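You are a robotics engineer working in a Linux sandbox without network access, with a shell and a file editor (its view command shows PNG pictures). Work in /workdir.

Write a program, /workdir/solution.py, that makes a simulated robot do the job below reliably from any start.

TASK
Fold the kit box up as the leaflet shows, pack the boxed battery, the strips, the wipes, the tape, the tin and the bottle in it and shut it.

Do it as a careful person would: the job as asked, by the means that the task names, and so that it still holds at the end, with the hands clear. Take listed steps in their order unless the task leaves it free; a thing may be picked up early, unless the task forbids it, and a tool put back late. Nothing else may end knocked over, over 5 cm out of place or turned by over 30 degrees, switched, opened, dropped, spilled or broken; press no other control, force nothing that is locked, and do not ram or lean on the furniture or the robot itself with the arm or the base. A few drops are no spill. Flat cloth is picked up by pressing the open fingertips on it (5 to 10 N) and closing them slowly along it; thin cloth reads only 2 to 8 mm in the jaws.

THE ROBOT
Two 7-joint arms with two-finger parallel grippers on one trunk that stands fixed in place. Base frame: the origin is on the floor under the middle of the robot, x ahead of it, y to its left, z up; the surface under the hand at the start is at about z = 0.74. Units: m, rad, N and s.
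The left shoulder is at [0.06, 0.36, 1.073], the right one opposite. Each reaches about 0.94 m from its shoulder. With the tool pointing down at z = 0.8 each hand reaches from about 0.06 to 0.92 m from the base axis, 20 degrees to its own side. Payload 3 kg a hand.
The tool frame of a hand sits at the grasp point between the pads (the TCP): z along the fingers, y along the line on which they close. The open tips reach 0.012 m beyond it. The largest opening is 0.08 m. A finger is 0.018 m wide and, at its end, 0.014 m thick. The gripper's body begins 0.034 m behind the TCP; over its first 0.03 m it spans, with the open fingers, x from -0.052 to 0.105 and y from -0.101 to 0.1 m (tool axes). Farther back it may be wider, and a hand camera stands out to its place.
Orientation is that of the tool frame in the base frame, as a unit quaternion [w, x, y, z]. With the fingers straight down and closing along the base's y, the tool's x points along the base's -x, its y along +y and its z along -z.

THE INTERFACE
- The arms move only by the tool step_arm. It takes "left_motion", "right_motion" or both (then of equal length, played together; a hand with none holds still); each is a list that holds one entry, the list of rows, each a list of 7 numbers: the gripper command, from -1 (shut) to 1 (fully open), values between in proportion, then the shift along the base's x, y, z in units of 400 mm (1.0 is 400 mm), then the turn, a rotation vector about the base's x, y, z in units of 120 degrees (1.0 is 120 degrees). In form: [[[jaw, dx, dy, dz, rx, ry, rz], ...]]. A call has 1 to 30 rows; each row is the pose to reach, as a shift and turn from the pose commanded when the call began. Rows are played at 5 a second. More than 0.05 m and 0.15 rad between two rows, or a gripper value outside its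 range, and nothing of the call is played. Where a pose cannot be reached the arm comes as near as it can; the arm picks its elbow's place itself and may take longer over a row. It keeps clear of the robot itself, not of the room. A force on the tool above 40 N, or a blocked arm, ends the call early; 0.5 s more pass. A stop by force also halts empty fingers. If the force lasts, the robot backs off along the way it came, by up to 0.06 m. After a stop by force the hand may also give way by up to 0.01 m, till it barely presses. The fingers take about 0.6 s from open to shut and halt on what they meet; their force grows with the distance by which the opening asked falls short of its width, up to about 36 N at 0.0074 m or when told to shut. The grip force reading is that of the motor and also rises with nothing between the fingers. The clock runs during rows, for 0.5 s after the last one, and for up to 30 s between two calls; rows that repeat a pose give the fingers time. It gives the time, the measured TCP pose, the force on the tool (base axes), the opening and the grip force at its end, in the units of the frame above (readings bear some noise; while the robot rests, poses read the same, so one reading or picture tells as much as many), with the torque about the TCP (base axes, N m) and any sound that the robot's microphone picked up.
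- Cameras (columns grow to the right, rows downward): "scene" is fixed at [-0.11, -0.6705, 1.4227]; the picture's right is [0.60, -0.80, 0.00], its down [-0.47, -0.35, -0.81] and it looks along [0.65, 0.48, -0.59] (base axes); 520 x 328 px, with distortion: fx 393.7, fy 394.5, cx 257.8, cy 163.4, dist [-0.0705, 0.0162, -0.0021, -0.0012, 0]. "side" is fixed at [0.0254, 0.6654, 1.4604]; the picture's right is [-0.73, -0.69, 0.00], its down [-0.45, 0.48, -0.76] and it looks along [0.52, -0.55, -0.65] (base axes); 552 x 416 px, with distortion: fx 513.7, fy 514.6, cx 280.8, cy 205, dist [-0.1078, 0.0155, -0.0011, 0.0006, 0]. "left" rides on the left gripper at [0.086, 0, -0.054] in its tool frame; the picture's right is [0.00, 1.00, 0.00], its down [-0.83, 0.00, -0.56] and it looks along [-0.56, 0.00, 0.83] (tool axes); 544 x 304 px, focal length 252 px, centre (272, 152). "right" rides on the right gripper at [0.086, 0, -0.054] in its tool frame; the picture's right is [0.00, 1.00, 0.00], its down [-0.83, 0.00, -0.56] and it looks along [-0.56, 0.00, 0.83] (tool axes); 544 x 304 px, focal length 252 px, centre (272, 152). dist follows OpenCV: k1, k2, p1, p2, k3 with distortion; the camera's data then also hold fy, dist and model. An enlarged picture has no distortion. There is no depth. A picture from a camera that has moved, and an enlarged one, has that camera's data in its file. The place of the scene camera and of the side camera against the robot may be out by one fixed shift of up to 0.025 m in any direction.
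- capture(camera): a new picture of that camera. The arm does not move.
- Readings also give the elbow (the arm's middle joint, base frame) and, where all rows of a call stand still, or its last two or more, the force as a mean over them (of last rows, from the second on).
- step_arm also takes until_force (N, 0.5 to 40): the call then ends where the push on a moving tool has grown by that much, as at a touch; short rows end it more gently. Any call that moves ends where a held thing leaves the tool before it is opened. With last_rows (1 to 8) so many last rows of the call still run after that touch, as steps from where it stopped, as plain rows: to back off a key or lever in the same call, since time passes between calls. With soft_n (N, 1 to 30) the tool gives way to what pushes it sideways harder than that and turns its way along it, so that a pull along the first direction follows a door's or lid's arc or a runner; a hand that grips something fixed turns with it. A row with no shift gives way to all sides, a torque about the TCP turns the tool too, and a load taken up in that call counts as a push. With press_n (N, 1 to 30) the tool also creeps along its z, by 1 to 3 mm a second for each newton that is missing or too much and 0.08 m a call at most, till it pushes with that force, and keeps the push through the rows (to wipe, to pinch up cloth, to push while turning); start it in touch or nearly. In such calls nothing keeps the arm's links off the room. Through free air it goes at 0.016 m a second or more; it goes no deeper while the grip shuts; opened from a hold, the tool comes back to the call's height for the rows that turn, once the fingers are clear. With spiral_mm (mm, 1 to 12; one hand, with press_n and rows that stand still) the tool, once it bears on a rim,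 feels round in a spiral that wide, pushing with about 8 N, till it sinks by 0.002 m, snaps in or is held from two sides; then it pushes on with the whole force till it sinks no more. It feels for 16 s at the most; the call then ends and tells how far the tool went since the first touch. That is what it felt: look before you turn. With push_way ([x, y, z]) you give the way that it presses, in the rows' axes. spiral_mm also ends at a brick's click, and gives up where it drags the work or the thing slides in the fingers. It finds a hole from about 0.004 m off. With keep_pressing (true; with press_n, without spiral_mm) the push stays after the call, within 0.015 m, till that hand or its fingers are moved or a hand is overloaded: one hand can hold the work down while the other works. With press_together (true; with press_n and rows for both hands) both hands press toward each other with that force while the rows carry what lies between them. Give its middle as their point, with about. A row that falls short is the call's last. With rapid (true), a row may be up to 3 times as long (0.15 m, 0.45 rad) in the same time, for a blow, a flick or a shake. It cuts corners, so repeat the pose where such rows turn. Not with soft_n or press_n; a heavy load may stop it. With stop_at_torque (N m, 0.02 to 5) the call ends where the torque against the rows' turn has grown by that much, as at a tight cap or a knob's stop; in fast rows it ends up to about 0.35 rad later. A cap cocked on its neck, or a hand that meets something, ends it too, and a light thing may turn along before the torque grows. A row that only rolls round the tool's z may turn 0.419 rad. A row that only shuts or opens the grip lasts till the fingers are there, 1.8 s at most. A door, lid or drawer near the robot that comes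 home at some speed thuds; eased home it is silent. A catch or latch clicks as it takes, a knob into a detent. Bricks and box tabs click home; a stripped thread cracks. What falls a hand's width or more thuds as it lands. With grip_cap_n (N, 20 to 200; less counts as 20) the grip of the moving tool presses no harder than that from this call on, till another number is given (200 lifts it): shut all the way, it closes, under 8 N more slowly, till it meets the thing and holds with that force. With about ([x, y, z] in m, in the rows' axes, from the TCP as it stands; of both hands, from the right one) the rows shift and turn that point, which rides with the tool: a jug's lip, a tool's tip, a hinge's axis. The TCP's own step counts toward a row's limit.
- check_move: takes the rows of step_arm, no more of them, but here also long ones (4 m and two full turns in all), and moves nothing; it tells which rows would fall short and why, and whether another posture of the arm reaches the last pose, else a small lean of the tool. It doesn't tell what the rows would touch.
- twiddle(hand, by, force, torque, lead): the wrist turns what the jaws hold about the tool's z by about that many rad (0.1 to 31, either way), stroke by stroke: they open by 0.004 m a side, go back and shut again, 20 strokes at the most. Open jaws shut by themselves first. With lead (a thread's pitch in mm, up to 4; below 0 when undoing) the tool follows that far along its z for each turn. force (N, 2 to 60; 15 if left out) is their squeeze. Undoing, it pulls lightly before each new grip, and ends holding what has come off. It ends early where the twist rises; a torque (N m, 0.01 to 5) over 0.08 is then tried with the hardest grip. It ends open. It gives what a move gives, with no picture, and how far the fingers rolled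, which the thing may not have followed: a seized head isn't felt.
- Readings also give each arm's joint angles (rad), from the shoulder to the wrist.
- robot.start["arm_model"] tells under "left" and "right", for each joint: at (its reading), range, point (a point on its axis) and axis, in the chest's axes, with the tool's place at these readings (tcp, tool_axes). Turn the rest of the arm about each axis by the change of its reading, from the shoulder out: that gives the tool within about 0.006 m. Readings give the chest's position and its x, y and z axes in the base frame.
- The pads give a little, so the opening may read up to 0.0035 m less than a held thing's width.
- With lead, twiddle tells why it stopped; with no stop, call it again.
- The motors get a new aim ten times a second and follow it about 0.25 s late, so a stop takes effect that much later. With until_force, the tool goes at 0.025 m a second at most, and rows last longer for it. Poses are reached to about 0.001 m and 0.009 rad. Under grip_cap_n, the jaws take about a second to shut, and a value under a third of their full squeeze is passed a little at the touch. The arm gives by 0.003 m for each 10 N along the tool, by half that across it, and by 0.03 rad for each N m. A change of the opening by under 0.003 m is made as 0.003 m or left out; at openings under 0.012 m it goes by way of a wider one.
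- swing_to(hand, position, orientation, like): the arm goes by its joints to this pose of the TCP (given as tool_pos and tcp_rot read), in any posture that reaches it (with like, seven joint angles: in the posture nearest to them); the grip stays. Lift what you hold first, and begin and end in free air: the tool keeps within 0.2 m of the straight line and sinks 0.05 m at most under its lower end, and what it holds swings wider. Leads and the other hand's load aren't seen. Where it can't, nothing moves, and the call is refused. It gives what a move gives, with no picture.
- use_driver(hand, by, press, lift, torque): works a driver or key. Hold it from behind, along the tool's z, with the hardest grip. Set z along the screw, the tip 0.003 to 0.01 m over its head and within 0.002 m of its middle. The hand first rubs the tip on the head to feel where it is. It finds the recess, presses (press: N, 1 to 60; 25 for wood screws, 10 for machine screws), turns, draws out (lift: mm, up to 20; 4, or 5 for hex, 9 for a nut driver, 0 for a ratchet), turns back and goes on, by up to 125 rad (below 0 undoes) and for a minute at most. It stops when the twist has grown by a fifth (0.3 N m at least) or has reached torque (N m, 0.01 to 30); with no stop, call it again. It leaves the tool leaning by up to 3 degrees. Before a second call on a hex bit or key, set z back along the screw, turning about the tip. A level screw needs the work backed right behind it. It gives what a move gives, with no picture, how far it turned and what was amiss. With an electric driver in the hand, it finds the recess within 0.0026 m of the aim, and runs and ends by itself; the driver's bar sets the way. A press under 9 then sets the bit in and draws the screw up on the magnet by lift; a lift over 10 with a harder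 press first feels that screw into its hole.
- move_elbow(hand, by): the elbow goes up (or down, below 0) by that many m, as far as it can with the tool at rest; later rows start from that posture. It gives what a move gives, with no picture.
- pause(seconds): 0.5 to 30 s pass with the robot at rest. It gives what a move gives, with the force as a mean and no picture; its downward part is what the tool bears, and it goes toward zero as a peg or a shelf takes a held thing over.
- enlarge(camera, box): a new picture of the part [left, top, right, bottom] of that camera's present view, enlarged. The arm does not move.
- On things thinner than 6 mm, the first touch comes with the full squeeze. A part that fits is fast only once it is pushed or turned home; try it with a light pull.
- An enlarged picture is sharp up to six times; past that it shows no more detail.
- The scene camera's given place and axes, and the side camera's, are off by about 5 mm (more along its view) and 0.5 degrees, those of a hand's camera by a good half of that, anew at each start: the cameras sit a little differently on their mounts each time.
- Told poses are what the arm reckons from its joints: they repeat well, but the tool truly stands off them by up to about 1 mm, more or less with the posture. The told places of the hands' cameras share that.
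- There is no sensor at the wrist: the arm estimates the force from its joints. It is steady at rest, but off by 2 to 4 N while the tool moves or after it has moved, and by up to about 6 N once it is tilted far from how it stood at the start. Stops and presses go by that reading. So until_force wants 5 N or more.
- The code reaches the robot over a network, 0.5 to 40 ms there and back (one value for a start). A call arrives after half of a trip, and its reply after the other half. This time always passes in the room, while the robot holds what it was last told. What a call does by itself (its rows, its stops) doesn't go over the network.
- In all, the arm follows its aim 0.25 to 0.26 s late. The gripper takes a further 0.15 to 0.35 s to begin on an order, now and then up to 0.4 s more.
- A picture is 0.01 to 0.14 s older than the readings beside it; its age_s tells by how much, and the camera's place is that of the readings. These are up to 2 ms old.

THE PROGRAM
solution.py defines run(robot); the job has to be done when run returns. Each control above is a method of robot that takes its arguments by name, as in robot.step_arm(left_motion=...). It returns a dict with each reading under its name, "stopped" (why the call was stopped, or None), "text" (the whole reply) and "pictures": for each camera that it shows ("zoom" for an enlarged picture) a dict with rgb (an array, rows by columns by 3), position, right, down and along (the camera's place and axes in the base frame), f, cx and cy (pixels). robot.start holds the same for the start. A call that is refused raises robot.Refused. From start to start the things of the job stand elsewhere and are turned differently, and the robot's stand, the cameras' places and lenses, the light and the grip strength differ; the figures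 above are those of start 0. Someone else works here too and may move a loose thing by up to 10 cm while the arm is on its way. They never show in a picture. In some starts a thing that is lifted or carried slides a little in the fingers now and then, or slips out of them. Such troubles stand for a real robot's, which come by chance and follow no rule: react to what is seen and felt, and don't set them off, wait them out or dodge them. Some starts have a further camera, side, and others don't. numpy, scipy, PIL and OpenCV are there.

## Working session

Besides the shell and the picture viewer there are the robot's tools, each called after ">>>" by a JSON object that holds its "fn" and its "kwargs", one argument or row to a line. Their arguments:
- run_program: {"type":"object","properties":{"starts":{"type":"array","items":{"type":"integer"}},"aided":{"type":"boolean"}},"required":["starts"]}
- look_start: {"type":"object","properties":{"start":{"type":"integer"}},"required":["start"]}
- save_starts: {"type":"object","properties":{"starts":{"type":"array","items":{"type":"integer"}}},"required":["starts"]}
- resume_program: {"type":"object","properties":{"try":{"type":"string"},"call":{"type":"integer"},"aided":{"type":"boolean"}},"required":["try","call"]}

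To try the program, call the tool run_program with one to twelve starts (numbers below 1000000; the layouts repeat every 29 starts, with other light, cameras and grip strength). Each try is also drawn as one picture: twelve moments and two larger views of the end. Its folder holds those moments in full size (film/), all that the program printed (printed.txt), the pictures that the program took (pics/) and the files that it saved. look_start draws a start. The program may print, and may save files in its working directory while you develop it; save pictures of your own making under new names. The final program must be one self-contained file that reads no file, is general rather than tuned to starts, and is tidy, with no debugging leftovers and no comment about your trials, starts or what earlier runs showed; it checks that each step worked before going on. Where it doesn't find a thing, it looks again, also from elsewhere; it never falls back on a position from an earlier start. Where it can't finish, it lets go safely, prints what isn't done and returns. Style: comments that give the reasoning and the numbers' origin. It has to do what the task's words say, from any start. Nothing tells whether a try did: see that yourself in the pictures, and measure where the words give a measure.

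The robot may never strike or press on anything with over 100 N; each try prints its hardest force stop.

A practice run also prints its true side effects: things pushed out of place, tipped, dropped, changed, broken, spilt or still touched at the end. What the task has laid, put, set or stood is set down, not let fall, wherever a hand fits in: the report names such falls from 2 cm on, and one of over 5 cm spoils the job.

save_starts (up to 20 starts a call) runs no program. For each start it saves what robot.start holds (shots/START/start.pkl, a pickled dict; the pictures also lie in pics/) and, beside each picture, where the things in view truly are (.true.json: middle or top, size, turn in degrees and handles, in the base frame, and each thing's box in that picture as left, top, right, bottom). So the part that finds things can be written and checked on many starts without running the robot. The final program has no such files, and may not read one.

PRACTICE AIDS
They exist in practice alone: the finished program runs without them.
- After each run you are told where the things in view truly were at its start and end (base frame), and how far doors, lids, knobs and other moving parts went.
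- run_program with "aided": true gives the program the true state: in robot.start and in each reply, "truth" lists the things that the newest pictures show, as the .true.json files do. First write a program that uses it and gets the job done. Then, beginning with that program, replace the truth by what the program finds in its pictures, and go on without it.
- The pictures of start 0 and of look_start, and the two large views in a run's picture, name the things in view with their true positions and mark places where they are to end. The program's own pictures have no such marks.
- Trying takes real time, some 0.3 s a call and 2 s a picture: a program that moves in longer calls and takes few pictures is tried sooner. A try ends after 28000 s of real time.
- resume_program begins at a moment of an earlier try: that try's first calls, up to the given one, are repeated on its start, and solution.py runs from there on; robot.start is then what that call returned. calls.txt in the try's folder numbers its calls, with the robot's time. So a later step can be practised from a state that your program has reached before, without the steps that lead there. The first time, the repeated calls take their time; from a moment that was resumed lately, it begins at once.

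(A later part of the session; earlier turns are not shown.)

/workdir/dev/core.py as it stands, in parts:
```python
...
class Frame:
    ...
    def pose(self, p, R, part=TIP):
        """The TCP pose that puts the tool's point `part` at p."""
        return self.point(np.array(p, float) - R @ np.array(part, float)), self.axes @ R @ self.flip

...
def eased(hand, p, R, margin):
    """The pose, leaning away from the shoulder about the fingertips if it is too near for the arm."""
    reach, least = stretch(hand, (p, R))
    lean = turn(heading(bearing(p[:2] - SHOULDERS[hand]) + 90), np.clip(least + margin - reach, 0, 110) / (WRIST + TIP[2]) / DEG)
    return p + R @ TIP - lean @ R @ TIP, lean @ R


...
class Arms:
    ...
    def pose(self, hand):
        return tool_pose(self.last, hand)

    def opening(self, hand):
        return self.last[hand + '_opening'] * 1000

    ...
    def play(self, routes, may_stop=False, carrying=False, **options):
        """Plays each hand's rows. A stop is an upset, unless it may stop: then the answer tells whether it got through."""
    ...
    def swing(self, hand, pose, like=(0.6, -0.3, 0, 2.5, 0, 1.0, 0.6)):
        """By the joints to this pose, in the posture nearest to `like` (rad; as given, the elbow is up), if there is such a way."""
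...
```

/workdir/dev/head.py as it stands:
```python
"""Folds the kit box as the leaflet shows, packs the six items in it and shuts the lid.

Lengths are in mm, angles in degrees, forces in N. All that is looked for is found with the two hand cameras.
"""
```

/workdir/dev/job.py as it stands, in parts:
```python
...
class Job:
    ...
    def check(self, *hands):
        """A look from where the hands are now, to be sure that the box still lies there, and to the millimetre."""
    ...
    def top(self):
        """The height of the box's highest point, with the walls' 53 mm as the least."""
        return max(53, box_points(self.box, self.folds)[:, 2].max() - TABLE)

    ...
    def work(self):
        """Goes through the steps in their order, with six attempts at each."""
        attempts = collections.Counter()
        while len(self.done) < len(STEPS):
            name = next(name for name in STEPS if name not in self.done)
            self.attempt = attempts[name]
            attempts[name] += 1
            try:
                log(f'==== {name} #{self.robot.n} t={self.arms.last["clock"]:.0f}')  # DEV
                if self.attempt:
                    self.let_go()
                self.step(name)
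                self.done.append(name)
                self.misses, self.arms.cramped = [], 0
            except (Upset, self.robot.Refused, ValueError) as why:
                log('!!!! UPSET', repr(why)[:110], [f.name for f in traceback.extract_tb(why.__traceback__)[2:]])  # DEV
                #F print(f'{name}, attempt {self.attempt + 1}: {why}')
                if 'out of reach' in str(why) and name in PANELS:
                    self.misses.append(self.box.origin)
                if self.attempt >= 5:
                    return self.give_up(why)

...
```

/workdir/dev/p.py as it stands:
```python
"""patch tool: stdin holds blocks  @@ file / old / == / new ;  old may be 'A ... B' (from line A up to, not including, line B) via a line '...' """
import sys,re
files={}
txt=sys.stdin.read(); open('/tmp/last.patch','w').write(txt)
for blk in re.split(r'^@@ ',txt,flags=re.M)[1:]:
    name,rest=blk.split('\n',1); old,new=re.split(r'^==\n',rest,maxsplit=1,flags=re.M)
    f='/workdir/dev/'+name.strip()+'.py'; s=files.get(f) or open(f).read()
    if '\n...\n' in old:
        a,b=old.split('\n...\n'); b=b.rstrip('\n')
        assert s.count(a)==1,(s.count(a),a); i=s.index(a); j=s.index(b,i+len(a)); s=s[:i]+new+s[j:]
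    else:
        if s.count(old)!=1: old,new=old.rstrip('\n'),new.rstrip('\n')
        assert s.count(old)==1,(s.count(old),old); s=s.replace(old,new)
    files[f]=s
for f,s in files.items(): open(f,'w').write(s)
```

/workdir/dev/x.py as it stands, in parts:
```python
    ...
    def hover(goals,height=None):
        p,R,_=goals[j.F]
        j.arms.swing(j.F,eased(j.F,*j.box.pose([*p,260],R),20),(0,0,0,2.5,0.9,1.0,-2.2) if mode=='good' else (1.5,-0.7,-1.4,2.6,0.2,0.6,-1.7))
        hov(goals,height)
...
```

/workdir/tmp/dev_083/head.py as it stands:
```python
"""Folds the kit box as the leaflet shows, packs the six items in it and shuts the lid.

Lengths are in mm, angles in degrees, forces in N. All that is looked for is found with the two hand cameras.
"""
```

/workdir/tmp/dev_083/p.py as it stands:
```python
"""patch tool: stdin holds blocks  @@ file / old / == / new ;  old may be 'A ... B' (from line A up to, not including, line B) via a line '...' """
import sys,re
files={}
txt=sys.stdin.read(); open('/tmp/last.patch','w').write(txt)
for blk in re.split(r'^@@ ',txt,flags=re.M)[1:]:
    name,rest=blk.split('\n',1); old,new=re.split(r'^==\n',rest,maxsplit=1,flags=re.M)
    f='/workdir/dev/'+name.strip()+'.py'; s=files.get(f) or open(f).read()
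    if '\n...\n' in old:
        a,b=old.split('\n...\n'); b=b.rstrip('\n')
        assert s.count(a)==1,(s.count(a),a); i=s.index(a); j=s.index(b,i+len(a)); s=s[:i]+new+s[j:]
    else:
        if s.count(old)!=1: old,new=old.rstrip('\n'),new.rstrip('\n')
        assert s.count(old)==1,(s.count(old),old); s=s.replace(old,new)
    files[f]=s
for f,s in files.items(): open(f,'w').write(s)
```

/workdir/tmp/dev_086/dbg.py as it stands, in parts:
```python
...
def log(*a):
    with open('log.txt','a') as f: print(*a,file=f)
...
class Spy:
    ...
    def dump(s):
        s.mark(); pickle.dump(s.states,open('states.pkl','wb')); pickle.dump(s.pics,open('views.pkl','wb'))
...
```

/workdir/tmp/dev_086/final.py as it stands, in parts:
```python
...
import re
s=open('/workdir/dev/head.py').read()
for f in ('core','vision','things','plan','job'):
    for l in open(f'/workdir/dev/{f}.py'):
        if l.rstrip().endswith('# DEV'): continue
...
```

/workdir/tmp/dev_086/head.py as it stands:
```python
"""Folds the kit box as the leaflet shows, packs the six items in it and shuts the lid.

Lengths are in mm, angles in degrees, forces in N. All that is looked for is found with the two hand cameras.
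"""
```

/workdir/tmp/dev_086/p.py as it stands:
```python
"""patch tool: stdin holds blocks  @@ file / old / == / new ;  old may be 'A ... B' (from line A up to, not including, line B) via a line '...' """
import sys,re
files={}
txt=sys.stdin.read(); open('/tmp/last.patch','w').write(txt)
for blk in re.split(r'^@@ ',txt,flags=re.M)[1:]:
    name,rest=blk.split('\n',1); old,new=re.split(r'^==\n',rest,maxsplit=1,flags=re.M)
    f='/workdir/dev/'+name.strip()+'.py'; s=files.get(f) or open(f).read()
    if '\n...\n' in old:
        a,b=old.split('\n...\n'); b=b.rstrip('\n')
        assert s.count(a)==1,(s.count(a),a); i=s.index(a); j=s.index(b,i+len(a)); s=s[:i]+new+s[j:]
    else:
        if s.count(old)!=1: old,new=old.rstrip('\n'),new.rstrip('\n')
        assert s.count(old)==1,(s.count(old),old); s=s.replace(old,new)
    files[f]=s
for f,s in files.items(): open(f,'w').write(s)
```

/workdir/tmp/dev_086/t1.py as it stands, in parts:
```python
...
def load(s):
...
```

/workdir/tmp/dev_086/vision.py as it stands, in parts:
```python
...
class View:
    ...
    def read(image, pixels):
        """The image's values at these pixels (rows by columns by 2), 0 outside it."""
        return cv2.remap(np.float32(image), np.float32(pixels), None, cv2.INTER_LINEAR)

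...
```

```bash
cd /workdir; python3 dev/p.py <<'E'
@@ job
        # B's elbow has to pass over its shoulder. Left to itself it may go round, which winds the first joint up to its end.
...
        self.check()
        at = self.box.pose
==
        # The elbows have to pass over the shoulders. Left to themselves they may go round, which winds the first joint up to its end.
        for hand, v, facing in ((F, -110, R), (B, p[1] + 30, Q)):
            arms.swing(hand, eased(hand, *self.box.pose([0, v, max(260, self.top() + 40)], facing), 20), (0, 0, 0, 2.5, 0.9, 1.0, -2.2))
        self.hover({F: ((0, -110), R, 0), B: (p + [0, 30, 0], Q, 0)}, max(220, self.top() + 30))
E
grep -n "DROP\|LIES\|FALLEN\|UPSET\|drag\|aside" runs/086_start1133/log.txt | tail -32 | cut -c1-170; cat dev/things.py
```

```text
22:aside strips [ 677.         -373.46131613  748.        ] 0 0.9508689059035303
156:  DROP battery 15/18 [-40.0, -26.0, 36.0]
157:  LIES battery [-41.0, -26.0, 11.0] tilt 0 yaw 0
158:!!!! UPSET Upset('forced drop') ['pack', 'set_down', 'travel', 'go', 'play2']
161:#421 FALLEN battery score 0.91 err [-5.0, 1.0, 2.0] tilt 11 yaw -1 true [-40.0, -25.0, 11.0] tilt 0 (#421)
162:aside battery [437.         181.53868387 748.5       ] 0 2.1748445005612203
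166:#443 FALLEN battery score 0.95 err [-1.0, 0.0, -2.0] tilt 0 yaw 0 true [10.0, -213.0, 8.0] tilt 0 (#443)
201:  DROP tin 11/24 [-24.0, -80.0, 77.0]
202:  LIES tin [-25.0, -59.0, 24.0] tilt 126 yaw 43
203:!!!! UPSET Upset('forced drop') ['pack', 'set_down', 'travel', 'go', 'play2']
206:#532 FALLEN tin score 0.18 err [-15.0, 36.0, 4.0] tilt 0 yaw  true [-25.0, -58.0, 24.0] tilt 126 (#532)
207:!!!! UPSET Upset('the tin is not seen from close by') ['recover', 'locate']
210:#585 FALLEN tin score 0.14 err [-10.0, 35.0, 4.0] tilt 0 yaw  true [-25.0, -58.0, 24.0] tilt 126 (#585)
211:!!!! UPSET Upset('the tin is not seen from close by') ['recover', 'locate']
214:#638 FALLEN tin score 0.19 err [-17.0, 36.0, 4.0] tilt 0 yaw  true [-25.0, -58.0, 24.0] tilt 126 (#638)
215:!!!! UPSET Upset('the tin is not seen from close by') ['recover', 'locate']
218:#691 FALLEN tin score 0.16 err [-13.0, 35.0, 4.0] tilt 0 yaw  true [-25.0, -58.0, 24.0] tilt 126 (#691)
220:#725 FALLEN tin score 0.15 err [-378.0, -705.0, -1.0] tilt 70 yaw  true [-25.0, -58.0, 24.0] tilt 126 (#725)
221:#758 FALLEN tin score 0.20 err [-375.0, -707.0, -1.0] tilt 70 yaw  true [-25.0, -58.0, 24.0] tilt 126 (#758)
223:!!!! UPSET Upset('the tin is not seen from close by') ['recover', 'locate']
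226:#813 FALLEN tin score 0.17 err [-377.0, -708.0, -1.0] tilt 70 yaw  true [-25.0, -58.0, 24.0] tilt 126 (#813)
227:!!!! UPSET Upset('the tin is not seen from close by') ['recover', 'locate']
229:  LIES tin [-25.0, -58.0, 24.0] tilt 126 yaw 43


# ---------------------------------------------------------------- the things to pack

# Length, width and height, and the colour that gives each away.
ITEMS = {'battery': (102, 48, 17, 'black'), 'strips': (70, 40, 16, 'purple'), 'wipes': (58, 46, 18, 'green'),
         'tape': (44, 44, 20, 'orange'), 'tin': (40, 40, 18, 'white'), 'bottle': (70, 30, 18, 'blue')}
ROUND = ('tape', 'tin')
# Only an item that has fallen has a tilt, which is a rotation in its own axes.
Spot = collections.namedtuple('Spot', 'middle yaw score tilt', defaults=[None])


def item_axes(spot):
    """The ways of the item's length, width and height."""
    return turn(UP, spot.yaw) @ (np.eye(3) if spot.tilt is None else spot.tilt)


def footprints(name, yaw):
    """The item's convex parts seen from above, about its middle; the bottle is a body and a cap."""
    length, width = ITEMS[name][:2]
    if name in ROUND:
        return [np.array([heading(a) * width / 2 for a in range(0, 360, 15)])]
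    parts = ((-35, 15, 15), (15, 35, 7)) if name == 'bottle' else ((-length / 2, length / 2, width / 2),)
    return [block((a, b), (-half, half), (0,)) @ turn(UP, yaw).T for a, b, half in parts]


def item_points(name, spot):
    """Points all over the item's top, closer together than a finger is thick."""
    length, width, height, _ = ITEMS[name]
    points = block(*[np.linspace(-size / 2, size / 2, size // 10 + 2) for size in (length, width)], (0,))
    if name in ROUND:
        points /= np.maximum(np.linalg.norm(points, axis=1, keepdims=True) * 2 / width, 1)
    return points @ item_axes(spot).T + spot.middle + UP * height / 2


def colours(view):
    if view.colours is None:
        r, g, b = cv2.split(view.rgb)
        light, plain = view.light + 0.1, np.ptp(view.rgb, axis=2) < 0.13
        view.colours = dict(black=plain & (view.light < 0.53), dark=plain & (view.light < 0.68),
                            purple=np.minimum(r, b) - g > 0.1 * light, green=g - np.maximum(r, b) > 0.14 * light,
                            orange=(view.warmth > 0.66 * light) & (r - g > 0.33 * light), blue=(b - g > 0.22 * light) & (g > r),
                            white=(view.light > 1.33) & (abs(view.warmth) < 0.2 * light), glare=view.light > 1.55)
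    return view.colours


def filled(mask, convex=False):
    """The mask with its cracks closed and its holes filled."""
    mask = cv2.morphologyEx(np.uint8(mask), cv2.MORPH_CLOSE, np.ones((3 + 2 * convex,) * 2, np.uint8))
    for outline in cv2.findContours(mask, cv2.RETR_EXTERNAL, cv2.CHAIN_APPROX_SIMPLE)[0]:
        cv2.fillPoly(mask, [cv2.convexHull(outline) if convex else outline], 1)
    return mask


def fit_item(view, name, evidence, middle, yaws, cell, reach):
    """Slides the item's outline over the picture as seen from above on the level of the item's top."""
    length, _, height, _ = ITEMS[name]
    top = middle + UP * height / 2
    shrink = 1 - height / (view.place[2] - top[2] + height)
    slant = (view.place - top)[:2] * (1 - shrink)
    n, m = int((length * 0.56 + min(np.linalg.norm(slant), 45) + 6) / cell), int(reach / cell)
    steps = np.arange(-n - m, n + m + 1) * cell
    plan = view.plan(evidence, top[0] + steps, top[1] + steps, top[2])
    best, rim = Spot(middle, 0, -1), np.ones((2 * round(4.4 / cell) + 1,) * 2, np.uint8)
    for yaw in yaws:
        face, body = np.zeros((2, 2 * n + 1, 2 * n + 1), np.uint8)
        for part in footprints(name, yaw):
            for image, corners in ((face, part[:, :2]), (body, np.vstack([part[:, :2], part[:, :2] * shrink + slant]))):
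                cv2.fillConvexPoly(image, cv2.convexHull(np.int32((corners[:, ::-1] / cell + n) * 16)), 1, shift=4)
        # The sides of the tin and the bottle are about as grey as the table, so they tell nothing.
        inside, around = face if name in ('tin', 'bottle') else body, cv2.dilate(body, rim) - body
        score = cv2.matchTemplate(plan, np.float32(inside / inside.sum() - around / max(around.sum(), 1)), cv2.TM_CCORR) / 2
        i, j = np.unravel_index(score.argmax(), score.shape)
        if score[i, j] > best.score:
            best = Spot(middle + np.array([i - m, j - m, 0]) * cell, yaw, float(score[i, j]))
    return best


def marks(view, name, key):
    """The patches of the item's colour, and all that may be part of it."""
    has = colours(view)
    # The cartons bear white print and an orange stripe; the tape's top may be lost in glare.
    main = (has[key] | has['glare'] & ~has['white'] if name == 'tape' else has[key]) & view.free
    more = False if name in ROUND else has['white'] if name == 'bottle' else has['orange'] | has['white']
    seeds = filled(main, convex=key in ('orange', 'purple', 'green', 'dark'))
    return seeds, filled(seeds | more & view.free)


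def find_item(view, name, level, near=None, radius=np.inf, key=None):
    """Every place where the picture shows the item lying on the given level, with a score of up to 1."""
    length, width, height = ITEMS[name][:3]
    key = key or ITEMS[name][3]
    seeds, whole = marks(view, name, key)
    evidence = np.where(whole, 1, -1) * view.free
    _, _, stats, centres = cv2.connectedComponentsWithStats(seeds)
    spots = []
    for area, centre in zip(stats[1:, 4], centres[1:]):
        middle = view.ground(centre, level + height / 2)
        size = area * (view.depth(middle) / view.f) ** 3 * view.f / (view.place[2] - middle[2]) / (300 if key == 'blue' else length * width)
        if area < 12 or not 0.3 < size < 4 or near is not None and np.linalg.norm((middle - near)[:2]) > radius + length / 2:
            continue
        turns = [0] if name in ROUND else np.arange(0, 360 if name == 'bottle' else 180, 10)
        spot = fit_item(view, name, evidence, middle, turns, 2.5, 35)
        for span in (6, 2) if spot.score > 0.35 else ():
            turns = [0] if name in ROUND else spot.yaw + np.linspace(-span, span, 5)
            spot = fit_item(view, name, evidence, spot.middle, turns, 0.8, 5)
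        steps, top = np.arange(-38, 39, 2.0), spot.middle + UP * height / 2
        if name != 'tin' or view.plan(colours(view)['blue'], top[0] + steps, top[1] + steps, top[2]).mean() < 0.005:
            spots.append(spot)
    # Black turns to dark grey in a reflection, but shadows are dark grey too: the better of both readings counts.
    spots = sorted(spots + (find_item(view, name, level, near, radius, 'dark') if key == 'black' else []), key=lambda s: -s.score)
    return [spot for k, spot in enumerate(spots) if all(np.linalg.norm(spot.middle - s.middle) > 25 for s in spots[:k])]


def agree(views, name, level, possible):
    """Where the pictures agree that the item lies: look-alikes on another level shift from view to view."""
    spots = [(spot, view) for view in views for spot in find_item(view, name, level) if spot.score > 0.45 and possible(spot.middle)]
    best = (-1, None)
    for spot, _ in spots:
        group = [(other, view) for other, view in spots if np.linalg.norm(other.middle - spot.middle) < 14]
        weight = sum(other.score - 0.55 - np.linalg.norm(other.middle - spot.middle) / 150 for other, _ in group)
        if weight > best[0] and any(other.score > 0.7 for other, _ in group):
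            best = weight, max(group, key=lambda g: g[0].score - np.linalg.norm(g[0].middle - g[1].place) / 2000)[0]
    return best[1]


def silhouette(view, name, card):
    """1 where the picture shows the item's colours, -1 where it doesn't, and 0 where the robot is in the way."""
    has, (seeds, whole) = colours(view), marks(view, name, ITEMS[name][3])
    if name == 'tape':
        # The cartons' stripes are of the same orange, but thin.
        whole = cv2.morphologyEx(filled(has['orange'] | has['glare'] & ~has['white']), cv2.MORPH_OPEN, np.ones((5, 5), np.uint8))
    elif name in ('tin', 'bottle'):
        # Against card, their tops stand out even where they are only grey.
        grey = (np.ptp(view.rgb, axis=2) < 0.22 * view.light) & (view.light > 0.8)
        whole = filled(whole | grey & cv2.erode(view.cover(card), np.ones((5, 5), np.uint8)))
    else:
        whole = (whole | (view.light < 0.3) * (name == 'battery')) & cv2.dilate(seeds, np.ones((11, 11), np.uint8))
    return np.where(whole, 1, -1) * view.free


def find_fallen(views, name, near, card, others, possible):
    """The pose of an item that may lie any way up and on top of things: there its shape covers its colours in all the pictures."""
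    images, steps, spots = [silhouette(view, name, card) for view in views], np.arange(-360, 361, 6.0), []
    cells = block(near[0] + steps, near[1] + steps, TABLE + np.arange(9, 75, 8)).reshape(len(steps), -1, 3)
    votes = sum(view.read(cv2.blur(np.float32(image > 0), (9, 9)), view.pixel(cells)) for view, image in zip(views, images))
    votes = votes * (possible(cells) & (cells[..., 2] > ground(cells, others) + 4))
    votes -= np.linalg.norm(cells - np.r_[near[:2], TABLE], axis=2) / 1000
    for _ in range(5):
        middle = cells.reshape(-1, 3)[votes.argmax()]
        if votes.max() > 0.5:
            close = {other: spot for other, spot in others.items() if np.linalg.norm(spot.middle - middle) < 110}
            spots.append(fit_fallen(views, images, name, middle, card, close))
        votes[np.linalg.norm(cells - middle, axis=2) < 45] = 0
    return max(spots, key=lambda spot: spot.score - np.linalg.norm(spot.middle - near) / 1500, default=None)


def ground(points, items):
    """The height of the table under each point, or of the item that lies there, less a rim of 4 mm."""
    height = np.full(points.shape[:-1], TABLE)
    for name, spot in items.items():
        inside = (abs((points - spot.middle) @ turn(UP, spot.yaw))[..., :2] < np.array(ITEMS[name][:2]) / 2 - 4).all(-1)
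        height[inside] = np.maximum(height[inside], spot.middle[2] + ITEMS[name][2] / 2 - 1)
    return height


def fit_fallen(views, images, name, middle, card, others):
    """Tries the item flat and on edge about this place, and improves the best poses by ever smaller steps."""
    windows, n, half = [], 60, UP * ITEMS[name][2] / 2
    for view, image in zip(views, images):
        def between(corners):
            normal = corners[len(corners) // 2] - corners[0]
            return (normal @ (middle - corners[0])) * (normal @ (view.place - corners[0])) < 0

        # Panels between the camera and the place may hide the item. The window has 1.5 mm to the pixel.
        image = np.where((image < 0) & (view.cover(filter(between, card), grow=1) > 0), 0, image)
        scale = 1.5 * view.f / max(view.depth(middle), 50)
        corner = view.pixel(middle) - n * scale
        windows.append((view, corner, scale, view.read(image, corner + scale * np.stack(np.meshgrid(*[np.arange(2 * n + 1)] * 2), -1))))
    length, width = ITEMS[name][:2]
    # The bottle is grey below its middle.
    parts = [np.vstack([part - half * (name != 'bottle'), part + half]) for part in footprints(name, 0)]
    body = np.vstack([np.vstack(footprints(name, 0)) * size + half * s for size in (1, 0.5) for s in (1, -1)])

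    def shapes(p, R):
        shown = parts
        if name == 'tin':
            # The tin is a mirror: only what faces up is bright.
            rim = parts[0] * (1, 1, 0) @ R[2] / (width / 2)
            shown = [parts[0][(rim > 0.35) | (parts[0][:, 2] > 0) & (R[2, 2] > 0.35)]]
        for view, corner, scale, image in windows:
            shape = np.zeros(image.shape, np.uint8)
            for part in shown:
                cv2.fillConvexPoly(shape, cv2.convexHull(np.int32((view.pixel(part @ R.T + p) - corner) / scale * 16)), 1, shift=4)
            yield shape, image

    def rated(p, R):
        # Nothing sinks into what bears it. Where the pictures leave it open, the item is taken to lie low and flat.
        R = R if R[2, 2] >= 0 else R @ turn([1, 0, 0], 180)
        points = body @ R.T + p
        foot, tilt = (points[:, 2] - ground(points, others)).min(), min(np.hypot(*R[2, :2]), 0.4)
        doubt = max(8 * foot, -40 * foot) + 0.2 * length * width * tilt
        return sum(np.vdot(shape, image) for shape, image in shapes(p, R)) - doubt, p, R

    def improved(pose, step):
        for move in [*np.eye(6) * step, *np.eye(6) * -step] * 2:
            pose = max(pose, rated(pose[1] + move[:3], turn(move[3:], 2.5) @ pose[2]), key=lambda r: r[0])
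        return pose

    poses = [rated(middle, turn(UP, yaw) @ turn([1, 0, 0], roll)) for roll in (0, 80) for yaw in range(0, 360, 45)]
    for step, kept in ((10, 16), (6, 8), (4, 4), (2.5, 3), (1.5, 2), (0.8, 1)):
        poses = sorted([improved(pose, step) for pose in poses[:kept]], key=lambda r: -r[0])
    _, p, R = poses[0]
    # Like a flat item's, the score sets the inside against the surroundings; a shape that is mostly hidden counts for less.
    inside = np.concatenate([image[shape > 0] for shape, image in shapes(p, R)])
    around = np.concatenate([image[cv2.dilate(shape, np.ones((9, 9), np.uint8)) > shape] for shape, image in shapes(p, R)])
    score = (inside.sum() / max(abs(inside).sum(), 0.3 * len(inside), 1) - around.sum() / max(abs(around).sum(), 1)) / 2
    return Spot(p, bearing(R[:, 0]), score, turn(UP, -bearing(R[:, 0])) @ R)


# ---------------------------------------------------------------- the room

class Leaflet:
    """The leaflet's stand: a wedge, 193 mm deep and 265 mm high, behind the foot of its printed face."""

    def __init__(self, a, b, level):
        self.half, self.middle = np.linalg.norm(b - a) / 2, np.r_[(a + b) / 2, level]
        self.axes = turn(UP, np.degrees(np.arctan2(*(b - a)[::-1])) - 90)

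    def gap(self, points):
        """How far each point is from it, at least."""
        deep, aside, high = np.moveaxis((points - self.middle) @ self.axes, -1, 0)
        slope = (abs(deep - 96.5) - 96.5 * (1 - high / 265)) * cos(20)
        return np.where((slope > 0) & (abs(aside) > self.half), np.hypot(slope, abs(aside) - self.half),
                        np.maximum(slope, abs(aside) - self.half))


def find_leaflet(views, box):
    """Seen from above, only the foot of the big white sheet lies at the same place in all the pictures."""
    level, cell = box.origin[2], 3.0
    xs, ys, points, votes = np.arange(box.origin[0], 1250, cell), np.arange(-650, 650, cell), [], 0
    for view in views:
        white = view.plan(filled((view.light > 1.33) & (abs(view.warmth) < 0.2 * view.light) & view.free), xs, ys, level) > 0.5
        white = cv2.morphologyEx(np.uint8(white), cv2.MORPH_OPEN, np.ones((3, 3), np.uint8))
        _, labels, stats, _ = cv2.connectedComponentsWithStats(white)
        sheet = (labels > 0) & (stats[labels, 4] * cell ** 2 > 8000)
        first, free = sheet.argmax(0), view.plan(view.free, xs, ys, level) > 0.99
        points += [(xs[i] - cell / 2, ys[j]) for j, i in enumerate(first) if i > 3 and free[i - 3, j]]
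        votes = votes + np.where(sheet, 1, -1) * free
    points, best = np.array(points).reshape(-1, 2), []
    for angle in np.arange(-35, 35, 1.0) if len(points) else ():
        across = points @ heading(angle)[:2]
        counts, bins = np.histogram(across, np.arange(0, 1500, 3))
        peak = bins[np.convolve(counts, [1, 1, 1], 'same').argmax()] + 1.5
        best = max(best, points[abs(across - peak) < 5], key=len)
    if len(best) < 60:
        return None
    # Seen edge-on, the sheet seems to go on beyond its foot. The foot is the 420 mm with the most votes just behind that line.
    line = np.polyfit(best[:, 1], best[:, 0], 1)
    votes = votes[np.clip(np.int32((np.polyval(line, ys) - xs[0]) / cell) + 3, 0, len(xs) - 1), np.arange(len(ys))]
    votes = np.convolve(votes, np.ones(round(420 / cell)), 'valid')
    likely = ys[np.flatnonzero(votes > 0.98 * votes.max())]
    return Leaflet(*[np.array([np.polyval(line, y), y]) for y in (likely[0], likely[-1] + 420)], level)


def find_table_edge(views, box):
    """The table's near edge, as (x at y = 0, slope): a long step in brightness, at the same place in all the pictures."""
    xs, ys = np.arange(190, box.origin[0] - 40, 2.0), np.arange(-560, 440, 5.0)
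    steps, best = [], (0, None)
    for view in views:
        plain = cv2.erode(np.uint8(view.free & ~view.card), np.ones((5, 5), np.uint8))
        light = np.where(view.plan(plain, xs, ys, box.origin[2]) > 0.99, view.plan(view.light, xs, ys, box.origin[2]), np.nan)
        steps.append(np.nan_to_num(np.clip(abs(light[4:] - light[:-4]) - 0.02, 0, 0.08)))
    for slope in np.arange(-0.1, 0.101, 0.01):
        shear = np.float32([[1, 0, 0], [-slope * 2.5, 1, -slope * ys[0] / 2]])
        score = sum(np.sqrt(cv2.warpAffine(step, shear, step.shape[::-1]).sum(1)) for step in steps)
        best = max(best, (score.max(), (xs[2 + score.argmax()], slope)), key=lambda b: b[0])
    return best[1]
```

```bash
cd /workdir; cat dev/vision.py
```

```text
# ---------------------------------------------------------------- the blank

def both_ways(half):
    """A panel that is symmetric about the v axis, from the corners on its +u side."""
    return half + [(-u, v) for u, v in half[::-1]]


def make_panels():
    """name: (parent, point on the crease, heading from the crease to the free edge, flat outline)."""
    panels = {
        'floor': (None, None, None, both_ways([(106.5, -89), (106.5, 89)])),
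        'front': ('floor', (0, -89), -90, both_ways([(107, -139), (107, -89)])),
        'top': ('front', (0, -139), -90, both_ways([(103.3, -146), (103.3, -139)])),
        'inner': ('top', (0, -146), -90, both_ways([(41, -194.3), (43, -197.3), (73, -197.3), (75, -194.3), (101.3, -194.3), (103.3, -146)])),
        'back': ('floor', (0, 89), 90, both_ways([(106, 89), (106, 139)])),
        'lid': ('back', (0, 139), 90, both_ways([(102.7, 139), (102.7, 307)])),
        'flap': ('lid', (0, 307), 90, both_ways([(97.5, 307), (85.5, 348.2)]))}
    for s, end in ((1, 'near'), (-1, 'far')):
        def side(*corners):
            return [(s * u, v) for u, v in corners[::s]]
        panels[end + ' side'] = ('floor', (s * 106.5, 0), 90 - s * 90,
                                 side((106.5, -85.7), (156.5, -85.7), (156.5, 85.7), (106.5, 85.7)))
        panels[end + ' front ear'] = (end + ' side', (0, -85.7), -90,
                                      side((109.5, -145.7), (144.5, -145.7), (154.5, -125.5), (154.5, -85.7), (109.5, -85.7)))
        panels[end + ' back ear'] = (end + ' side', (0, 85.7), 90,
                                     side((109.5, 85.7), (154.5, 85.7), (154.5, 123), (144.5, 143), (109.5, 143)))
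        panels[end + ' wing'] = ('lid', (s * 102, 0), 90 - s * 90,
                                 side((102, 146), (111, 147), (121, 154), (136, 175.5), (143.8, 191.5), (143.8, 284.5), (102, 300)))
    return panels


PANELS = make_panels()


def rim_samples(outline, spacing=7.0):
    """Points along an anticlockwise outline (corners left out) and the outline's direction there."""
    points, ways = [], []
    for a, b in zip(np.array(outline, float), np.roll(outline, -1, 0)):
        length = np.linalg.norm(b - a)
        n = max(1, int(length / spacing))
        points += [np.r_[a + (b - a) * (k + 0.5) / n, 0] for k in range(n)]
        ways += [np.r_[(b - a) / length, 0]] * n
    return np.array(points), np.array(ways)


RIMS = {name: rim_samples(panel[3]) for name, panel in PANELS.items()}
CORNERS = {name: np.array([(u, v, 0.0) for u, v in panel[3]]) for name, panel in PANELS.items()}


def unfold(place, folds):
    """Rotation and offset that take each flat panel's middle plane to the base frame."""
    frames = {}
    for name, (parent, crease, out, _) in PANELS.items():
        if parent is None:
            frames[name] = place.axes, place.point([0, 0, CARD / 2])
            continue
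        R, t = frames[parent]
        fold, crease = turn(heading(out - 90), folds.get(name, 0)), np.r_[crease, 0.0]
        frames[name] = R @ fold, t + R @ (crease - fold @ crease)
    return frames


def solids(place, folds):
    """The corners of each panel's two faces, in the base frame."""
    return [np.vstack([CORNERS[name] + [0, 0, w] for w in (-CARD / 2, CARD / 2)]) @ R.T + t
            for name, (R, t) in unfold(place, folds).items()]


# ---------------------------------------------------------------- pictures

class View:
    """One picture of a hand's camera, balanced so that the grey table reads 1 in each colour."""

    def __init__(self, picture, hand, mount, robot_parts):
        self.hand, self.f = hand, picture['f']
        self.middle = np.array([picture['cx'], picture['cy']]) - 0.5
        self.told = np.array(picture['position']) * 1000, np.column_stack([picture[k] for k in ('right', 'down', 'along')])
        self.mount(mount)
        self.colours = None
        rgb = cv2.GaussianBlur(np.array(picture['rgb'], np.float32), (0, 0), 0.7)
        self.free = self.cover(robot_parts, grow=4) == 0
        # The grey fingers give the light's cast roughly: their cooler half, as card close by tints them.
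        own, pixels = rgb[::2, ::2][~self.free[::2, ::2]], rgb[::3, ::3][self.free[::3, ::3]]
        own, pixels = own[own.mean(1) >= np.median(own.mean(1))], pixels[(pixels.mean(1) > 45) & (pixels.mean(1) < 190)]
        own = own / own.mean(1, keepdims=True)
        grey = 110 * np.median(own[own[:, 0] - own[:, 2] <= np.median(own[:, 0] - own[:, 2])], 0)
        for spread in (0.2, 0.15):
            plain = pixels[np.ptp(pixels / grey, axis=1) < spread * (pixels / grey).mean(1)]
            grey = np.median(plain, 0) if len(plain) > 50 else grey
        self.rgb = rgb / grey
        r, g, b = cv2.split(self.rgb)
        self.light = (r + g + b) / 3
        self.warmth = r - b
        self.green = (g - (r + b) / 2) / (self.light + 0.1)
        self.card = (self.warmth > 0.2 * (self.light + 0.1)) & (self.warmth < 0.8 * self.light) & (abs(self.green) < 0.12)

    def mount(self, error):
        """Takes out the camera's error on its mount: a shift (mm) and a turn (degrees) in its own axes."""
        place, axes = self.told
        self.place, self.axes = place + axes @ error[:3], axes @ turn(error[3:], 1)

    def depth(self, points):
        return (points - self.place) @ self.axes[:, 2]

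    def pixel(self, points):
        q = (points - self.place) @ self.axes
        return self.middle + self.f * q[..., :2] / np.maximum(q[..., 2:], 5)

    def ground(self, pixels, z):
        ray = np.concatenate([(pixels - self.middle) / self.f, np.ones(np.shape(pixels)[:-1] + (1,))], -1) @ self.axes.T
        return self.place + ray * (z - self.place[2]) / np.minimum(ray[..., 2:], -0.05)

    def cover(self, bodies, grow=0):
        """Where convex bodies (each given by its corners) lie in the picture."""
        mask = np.zeros((int(self.middle[1] * 2 + 1), int(self.middle[0] * 2 + 1)), np.uint8)
        for corners in bodies:
            d = self.depth(corners) - 15
            ahead, behind = corners[d > 0], corners[d <= 0]
            if len(ahead) and len(behind):
                share = (d[d > 0, None] / (d[d > 0, None] - d[None, d <= 0]))[..., None]
                ahead = np.vstack([ahead, (ahead[:, None] * (1 - share) + behind[None] * share).reshape(-1, 3)])
            if len(ahead):
                cv2.fillConvexPoly(mask, cv2.convexHull(np.int32(self.pixel(ahead) * 8)), 1, shift=3)
        return cv2.dilate(mask, np.ones((2 * grow + 1,) * 2, np.uint8))

    @staticmethod
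    def read(image, pixels):
        """The image's values at these pixels (rows by columns by 2), 0 outside it."""
        return cv2.remap(np.float32(image), np.float32(pixels), None, cv2.INTER_LINEAR)

    def plan(self, image, xs, ys, z):
        """The image as seen from above on the level z: rows along x, columns along y."""
        return self.read(image, self.pixel(np.stack([*np.meshgrid(xs, ys, indexing='ij'), np.full((len(xs), len(ys)), z)], -1)))


def outline_matches(view, place, folds, reach):
    """Pairs points of the box's outline with the card's edge in the picture, up to `reach` pixels off."""
    frames, names, local, points, ways, outward = unfold(place, folds), [], [], [], [], []
    for name, (R, t) in frames.items():
        rim, way = RIMS[name]
        out = np.cross(way, [0, 0, 1]) @ R.T
        sight = view.place - (rim @ R.T + t)
        # The outline is that of the face turned to the camera. Cut edges are dark, unless they face up into the light.
        face = np.sign(sight @ R[:, 2]) * np.where((out[:, 2] > 0.5) & ((sight * out).sum(1) > 0), -1, 1)
        rim = rim + np.outer(face, [0, 0, CARD / 2])
        names += [name] * len(rim)
        local.append(rim), points.append(rim @ R.T + t), ways.append(way @ R.T), outward.append(out)
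    names, local, points, ways, outward = np.array(names), *map(np.vstack, (local, points, ways, outward))
    at = view.pixel(points)
    normal = (view.pixel(points + ways) - at) @ [[0, -1], [1, 0]]
    normal *= np.sign(((view.pixel(points + outward) - at) * normal).sum(1, keepdims=True))
    normal /= np.linalg.norm(normal, axis=1, keepdims=True) + 1e-9
    steps = np.arange(-reach - 3, reach + 3.1, 0.5)
    lines = at[:, None] + steps[:, None] * normal[:, None]
    # Only edges against the table count: 4 to 9 mm farther out, the box must have ended.
    beyond = at[:, None] + (np.array([4.0, 6.5, 9])[:, None] * view.f / np.maximum(view.depth(points), 40)[:, None, None] + 1) * normal[:, None]
    free = view.read(view.free, lines) > 0.99
    seen = (view.read(view.cover(solids(place, folds)), beyond).max(1) == 0) & (view.depth(points) > 40)
    seen &= free[:, abs(steps) <= 3].all(1)
    warmth, card = view.read(view.warmth, lines), view.read(view.card, lines) > 0.5
    drop = (warmth[:, :-4] - warmth[:, 4:])[:, 4:-4]
    valid = card[:, :-12] & ~card[:, 12:] & free[:, :-12] & free[:, 12:]
    steps = steps[6:-6]
    k = np.argmax(drop * valid * (1 - 0.5 * abs(steps) / reach), 1)
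    rows = np.arange(len(k))
    found = seen & valid[rows, k] & (drop[rows, k] > 0.06)
    share = np.maximum(drop - 0.5 * drop[rows, k, None], 0) * (abs(steps - steps[k, None]) <= 2) + 1e-9
    edge = at + normal * ((share * steps).sum(1) / share.sum(1))[:, None]
    # The card is known to about 0.6 mm, which close by counts for more than the picture's one pixel.
    normal /= np.hypot(1, 0.6 * view.f / np.maximum(view.depth(points), 40))[:, None]
    return dict(names=names[found], local=local[found], edge=edge[found], normal=normal[found], seen=names[seen])


def misses(view, match, frames):
    """How far, in pixels, each matched point of the outline lies from its edge."""
    points = np.empty_like(match['local'])
    for name, (R, t) in frames.items():
        mine = match['names'] == name
        points[mine] = match['local'][mine] @ R.T + t
    return ((view.pixel(points) - match['edge']) * match['normal']).sum(1)


def fit_box(views, place, folds, slack, mounts=None, reaches=(14, 8, 4, 3), off=40):
    """Fits the box's place, the folds named in `slack` (each with its spread in degrees) and, if given, the mounts."""
    loose, hands = list(slack), list(mounts or ())
    start = np.r_[place.origin[:2], place.yaw, [folds.get(name, 0) for name in loose], np.zeros(6 * len(hands))]
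    spread = np.r_[off, off, off / 3, [slack[name] for name in loose], [2, 2, 3, 0.3, 0.3, 0.3] * len(hands)]

    def model(x):
        for k, hand in enumerate(hands):
            mounts[hand] = x[3 + len(loose) + 6 * k:][:6]
        for view in views if hands else ():
            view.mount(mounts[view.hand])
        return Frame(*x[:3], place.mirror), {**folds, **dict(zip(loose, x[3:]))}

    def residuals(x):
        frames = unfold(*model(x))
        return np.concatenate([misses(view, match, frames) for view, match in zip(views, matches)])

    x = start.copy()
    for reach in reaches:
        matches = [outline_matches(view, *model(x), reach) for view in views]
        r = residuals(x)
        J = np.column_stack([(residuals(x + 0.1 * e) - r) / 0.1 for e in np.eye(len(x))])
        step = np.zeros(len(x))
        for scale in (reach, reach / 2, reach / 4, reach / 4):
            # Neighbouring points share their errors, so each counts as if it were 2 pixels unsure.
            weight = 0.25 / (1 + ((r + J @ step) / scale) ** 2) ** 2
            H = J.T * weight @ J + np.diag(spread ** -2)
            step = np.linalg.solve(H, (start - x) / spread ** 2 - J.T * weight @ r)
        x += step
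    matches, unsure = [outline_matches(view, *model(x), reaches[-1]) for view in views], np.sqrt(np.diag(np.linalg.inv(H)))
    share = (abs(residuals(x)) < 1.5).sum() / max(sum(len(match['seen']) for match in matches), 30)
    misfit = sum(((view.cover(solids(*model(x))) > 0) != view.card)[view.free].sum() for view in views)
    return Fit(*model(x), share, max(*unsure[:2], 2 * unsure[2]), misfit)


# The share of the outline that is found, the place's uncertainty in mm, and the pixels that box and card don't have in common.
Fit = collections.namedtuple('Fit', 'place folds share unsure misfit')


def search_box(views, place, folds, yaws):
    """The place, anywhere on the table, where the box's shape covers the most card and the least else."""
    cell, z = 8.0, place.origin[2]
    xs, ys, n = np.arange(-300, 1500, cell), np.arange(-1000, 1000, cell), 60
    plans = [view.plan(np.where(view.card, 1, -1) * view.free, xs, ys, z) for view in views]
    best = (-np.inf, place)
    for yaw in yaws:
        bodies, score = solids(Frame(*place.origin[:2], yaw, place.mirror), folds), 0
        for view, plan in zip(views, plans):
            shape = np.zeros((2 * n + 1,) * 2, np.float32)
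            for corners in bodies:
                shadow = view.place + (corners - view.place) * (view.place[2] - z) / np.maximum(view.place[2] - corners[:, 2:], 20)
                cv2.fillConvexPoly(shape, cv2.convexHull(np.int32(((shadow - place.origin)[:, 1::-1] / cell + n) * 8)), 1, shift=3)
            score = score + cv2.matchTemplate(plan, shape, cv2.TM_CCORR)
        i, j = np.unravel_index(score.argmax(), score.shape)
        best = max(best, (score[i, j], Frame(xs[i + n], ys[j + n], yaw, place.mirror)), key=lambda b: b[0])
    return best[1]


def lid_slope(views, place):
    """A lid that is nearly shut lies within the box's outline, but its print shows its height to two cameras.

    Answers with the slope (180 is level) at which the print lies alike in both pictures, and how alike that is.
    """
    print_on_lid, best = block(np.arange(-90, 91, 1.5), np.arange(200, 300, 1.5), (-CARD / 2,)), (-1, 0)
    for slope in np.arange(160, 186, 0.5):
        R, t = unfold(place, dict(back=88, lid=slope - 88))['lid']
        pixels = [view.pixel(print_on_lid @ R.T + t)[None] for view in views]
        free = np.all([view.read(view.free, at) > 0.99 for view, at in zip(views, pixels)], 0)
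        if free.mean() > 0.3:
            best = max(best, (np.corrcoef([view.read(view.light, at)[free] for view, at in zip(views, pixels)])[0, 1], slope))
    return best[::-1]
```

```bash
cd /workdir
cat > dev/replay.py <<'E'
"""replay.py SOLUTION TAG RUN_startS... : feeds recorded replies to a clean build; stores a digest of each call's arguments"""
import sys,pickle,re,numpy as np,time,io,contextlib
class End(BaseException): pass
def flat(x):
    if isinstance(x,dict): return [y for k in sorted(x) for y in [k]+flat(x[k])]
    if isinstance(x,(list,tuple,np.ndarray)): return [y for a in x for y in flat(a)]
    return [x if isinstance(x,str) else round(float(x),7)+0.0]
for run in sys.argv[3:]:
    t0=time.time(); d='/workdir/runs/'+run
    st=pickle.load(open(d+'/states.pkl','rb')); views=iter(pickle.load(open(d+'/views.pkl','rb'))); log=open(d+'/log.txt').read()
    kinds=[(int(l.split()[0]),l.split()[3]) for l in open(d+'/calls.txt') if l[0].isdigit() and l.split()[3] in('step_arm','swing_to','pause')]
    drops=[(n,int(k)) for n,k in re.findall(r'DROP (\w+) (\d+)/',log)]
    calls=[]
    class R:
        class Refused(Exception): pass
        start=st[0]['arms']['last']
        def go(s,kind,kw):
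            calls.append((kind,flat(kw)))
            if not kinds: raise End
            if kinds[0][1]!=kind:
                if kind=='swing_to': raise s.Refused('not recorded')
                raise End
            return st[kinds.pop(0)[0]]['arms']['last']
        def step_arm(s,**kw): return s.go('step_arm',kw)
        def swing_to(s,**kw): return s.go('swing_to',kw)
        def pause(s,**kw): return s.go('pause',kw)
        def capture(s,camera):
            calls.append(('capture',[camera])); v=next(views,None)
            if v is None or v['hand']!=camera: raise End
            return {'pictures':{camera:v['picture']}}
    G={}; exec(compile(open(sys.argv[1]).read(),sys.argv[1],'exec'),G); j=G['Job'](R()); play=j.arms.play
    def play2(routes,may_stop=False,carrying=False,**o):
        hand=next(iter(routes)); name=j.held.get(hand)
        if drops and carrying and name==drops[0][0] and name==next(n for n in G['STEPS'] if n not in j.done) and len(routes[hand])>8:
            rows=routes[hand]; k=drops.pop(0)[1]
            play({hand:rows[:k]+[(p,Q,min(80,j.arms.opening(hand)+12)) for p,Q,_ in rows[k:k+3]]},True); j.arms.pause(1)
            raise G['Upset']('forced drop')
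        return play(routes,may_stop,carrying,**o)
    j.arms.play=play2; out=io.StringIO()
    with contextlib.suppress(End),contextlib.redirect_stdout(out): j.work()
    pickle.dump(calls,open(f'/workdir/tmp/calls_{sys.argv[2]}_{run}.pkl','wb')); note=''
    if sys.argv[2]!='ref':
        ref=pickle.load(open(f'/workdir/tmp/calls_ref_{run}.pkl','rb'))
        same=lambda a,b:a[0]==b[0] and len(a[1])==len(b[1]) and all(x==y if isinstance(x,str) or isinstance(y,str) else abs(x-y)<1e-5 for x,y in zip(a[1],b[1]))
        bad=[k for k,(a,b) in enumerate(zip(ref,calls)) if not same(a,b)]
        note='SAME' if not bad and len(ref)==len(calls) else f'DIFFERS at {bad[:4]} of {len(ref)}/{len(calls)} '+out.getvalue()[-300:]
    print(run,len(calls),'calls; left',len(kinds),'done',j.done[-1:],f'{time.time()-t0:.0f}s',note,flush=True)
E
cat > /tmp/dev_lines.py <<'E'
import re
# the reference build keeps the DEV split of moves, so that it follows the recorded calls
s=open('/workdir/dev/head.py').read()
for f in ('core','vision','things','plan','job'): s+=open(f'/workdir/dev/{f}.py').read()
s+='\nimport traceback\nlog=show=seen=keep=item_seen=fallen_seen=lambda *a,**k:None\n'
s=s.replace('self.robot.n','0')
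import sys; open(sys.argv[1],'w').write(s)
E
cp /tmp/dev_lines.py dev/quiet.py; rm -rf tmp/dev_pre; cp -r dev tmp/dev_pre; python3 dev/quiet.py tmp/ref.py
(python3 dev/replay.py tmp/ref.py ref $(ls runs | grep ^086 | head -6) & python3 dev/replay.py tmp/ref.py ref $(ls runs | grep ^086 | tail -6); wait)
```

```text
086_start1131 706 calls; left 0 done ['lid'] 42s 
086_start1125 830 calls; left 0 done ['lid'] 66s 
086_start1132 670 calls; left 0 done ['lid'] 37s 
086_start1126 717 calls; left 0 done ['lid'] 41s 
086_start1133 841 calls; left 0 done ['tape'] 44s 
086_start1127 618 calls; left 0 done ['lid'] 30s 
086_start1134 651 calls; left 0 done ['lid'] 33s 
086_start1128 749 calls; left 0 done ['lid'] 40s 
086_start1135 759 calls; left 0 done ['lid'] 40s 
086_start1137 628 calls; left 0 done ['count'] 31s 
086_start1129 880 calls; left 0 done ['lid'] 53s 
086_start1130 698 calls; left 0 done ['lid'] 33s 
```

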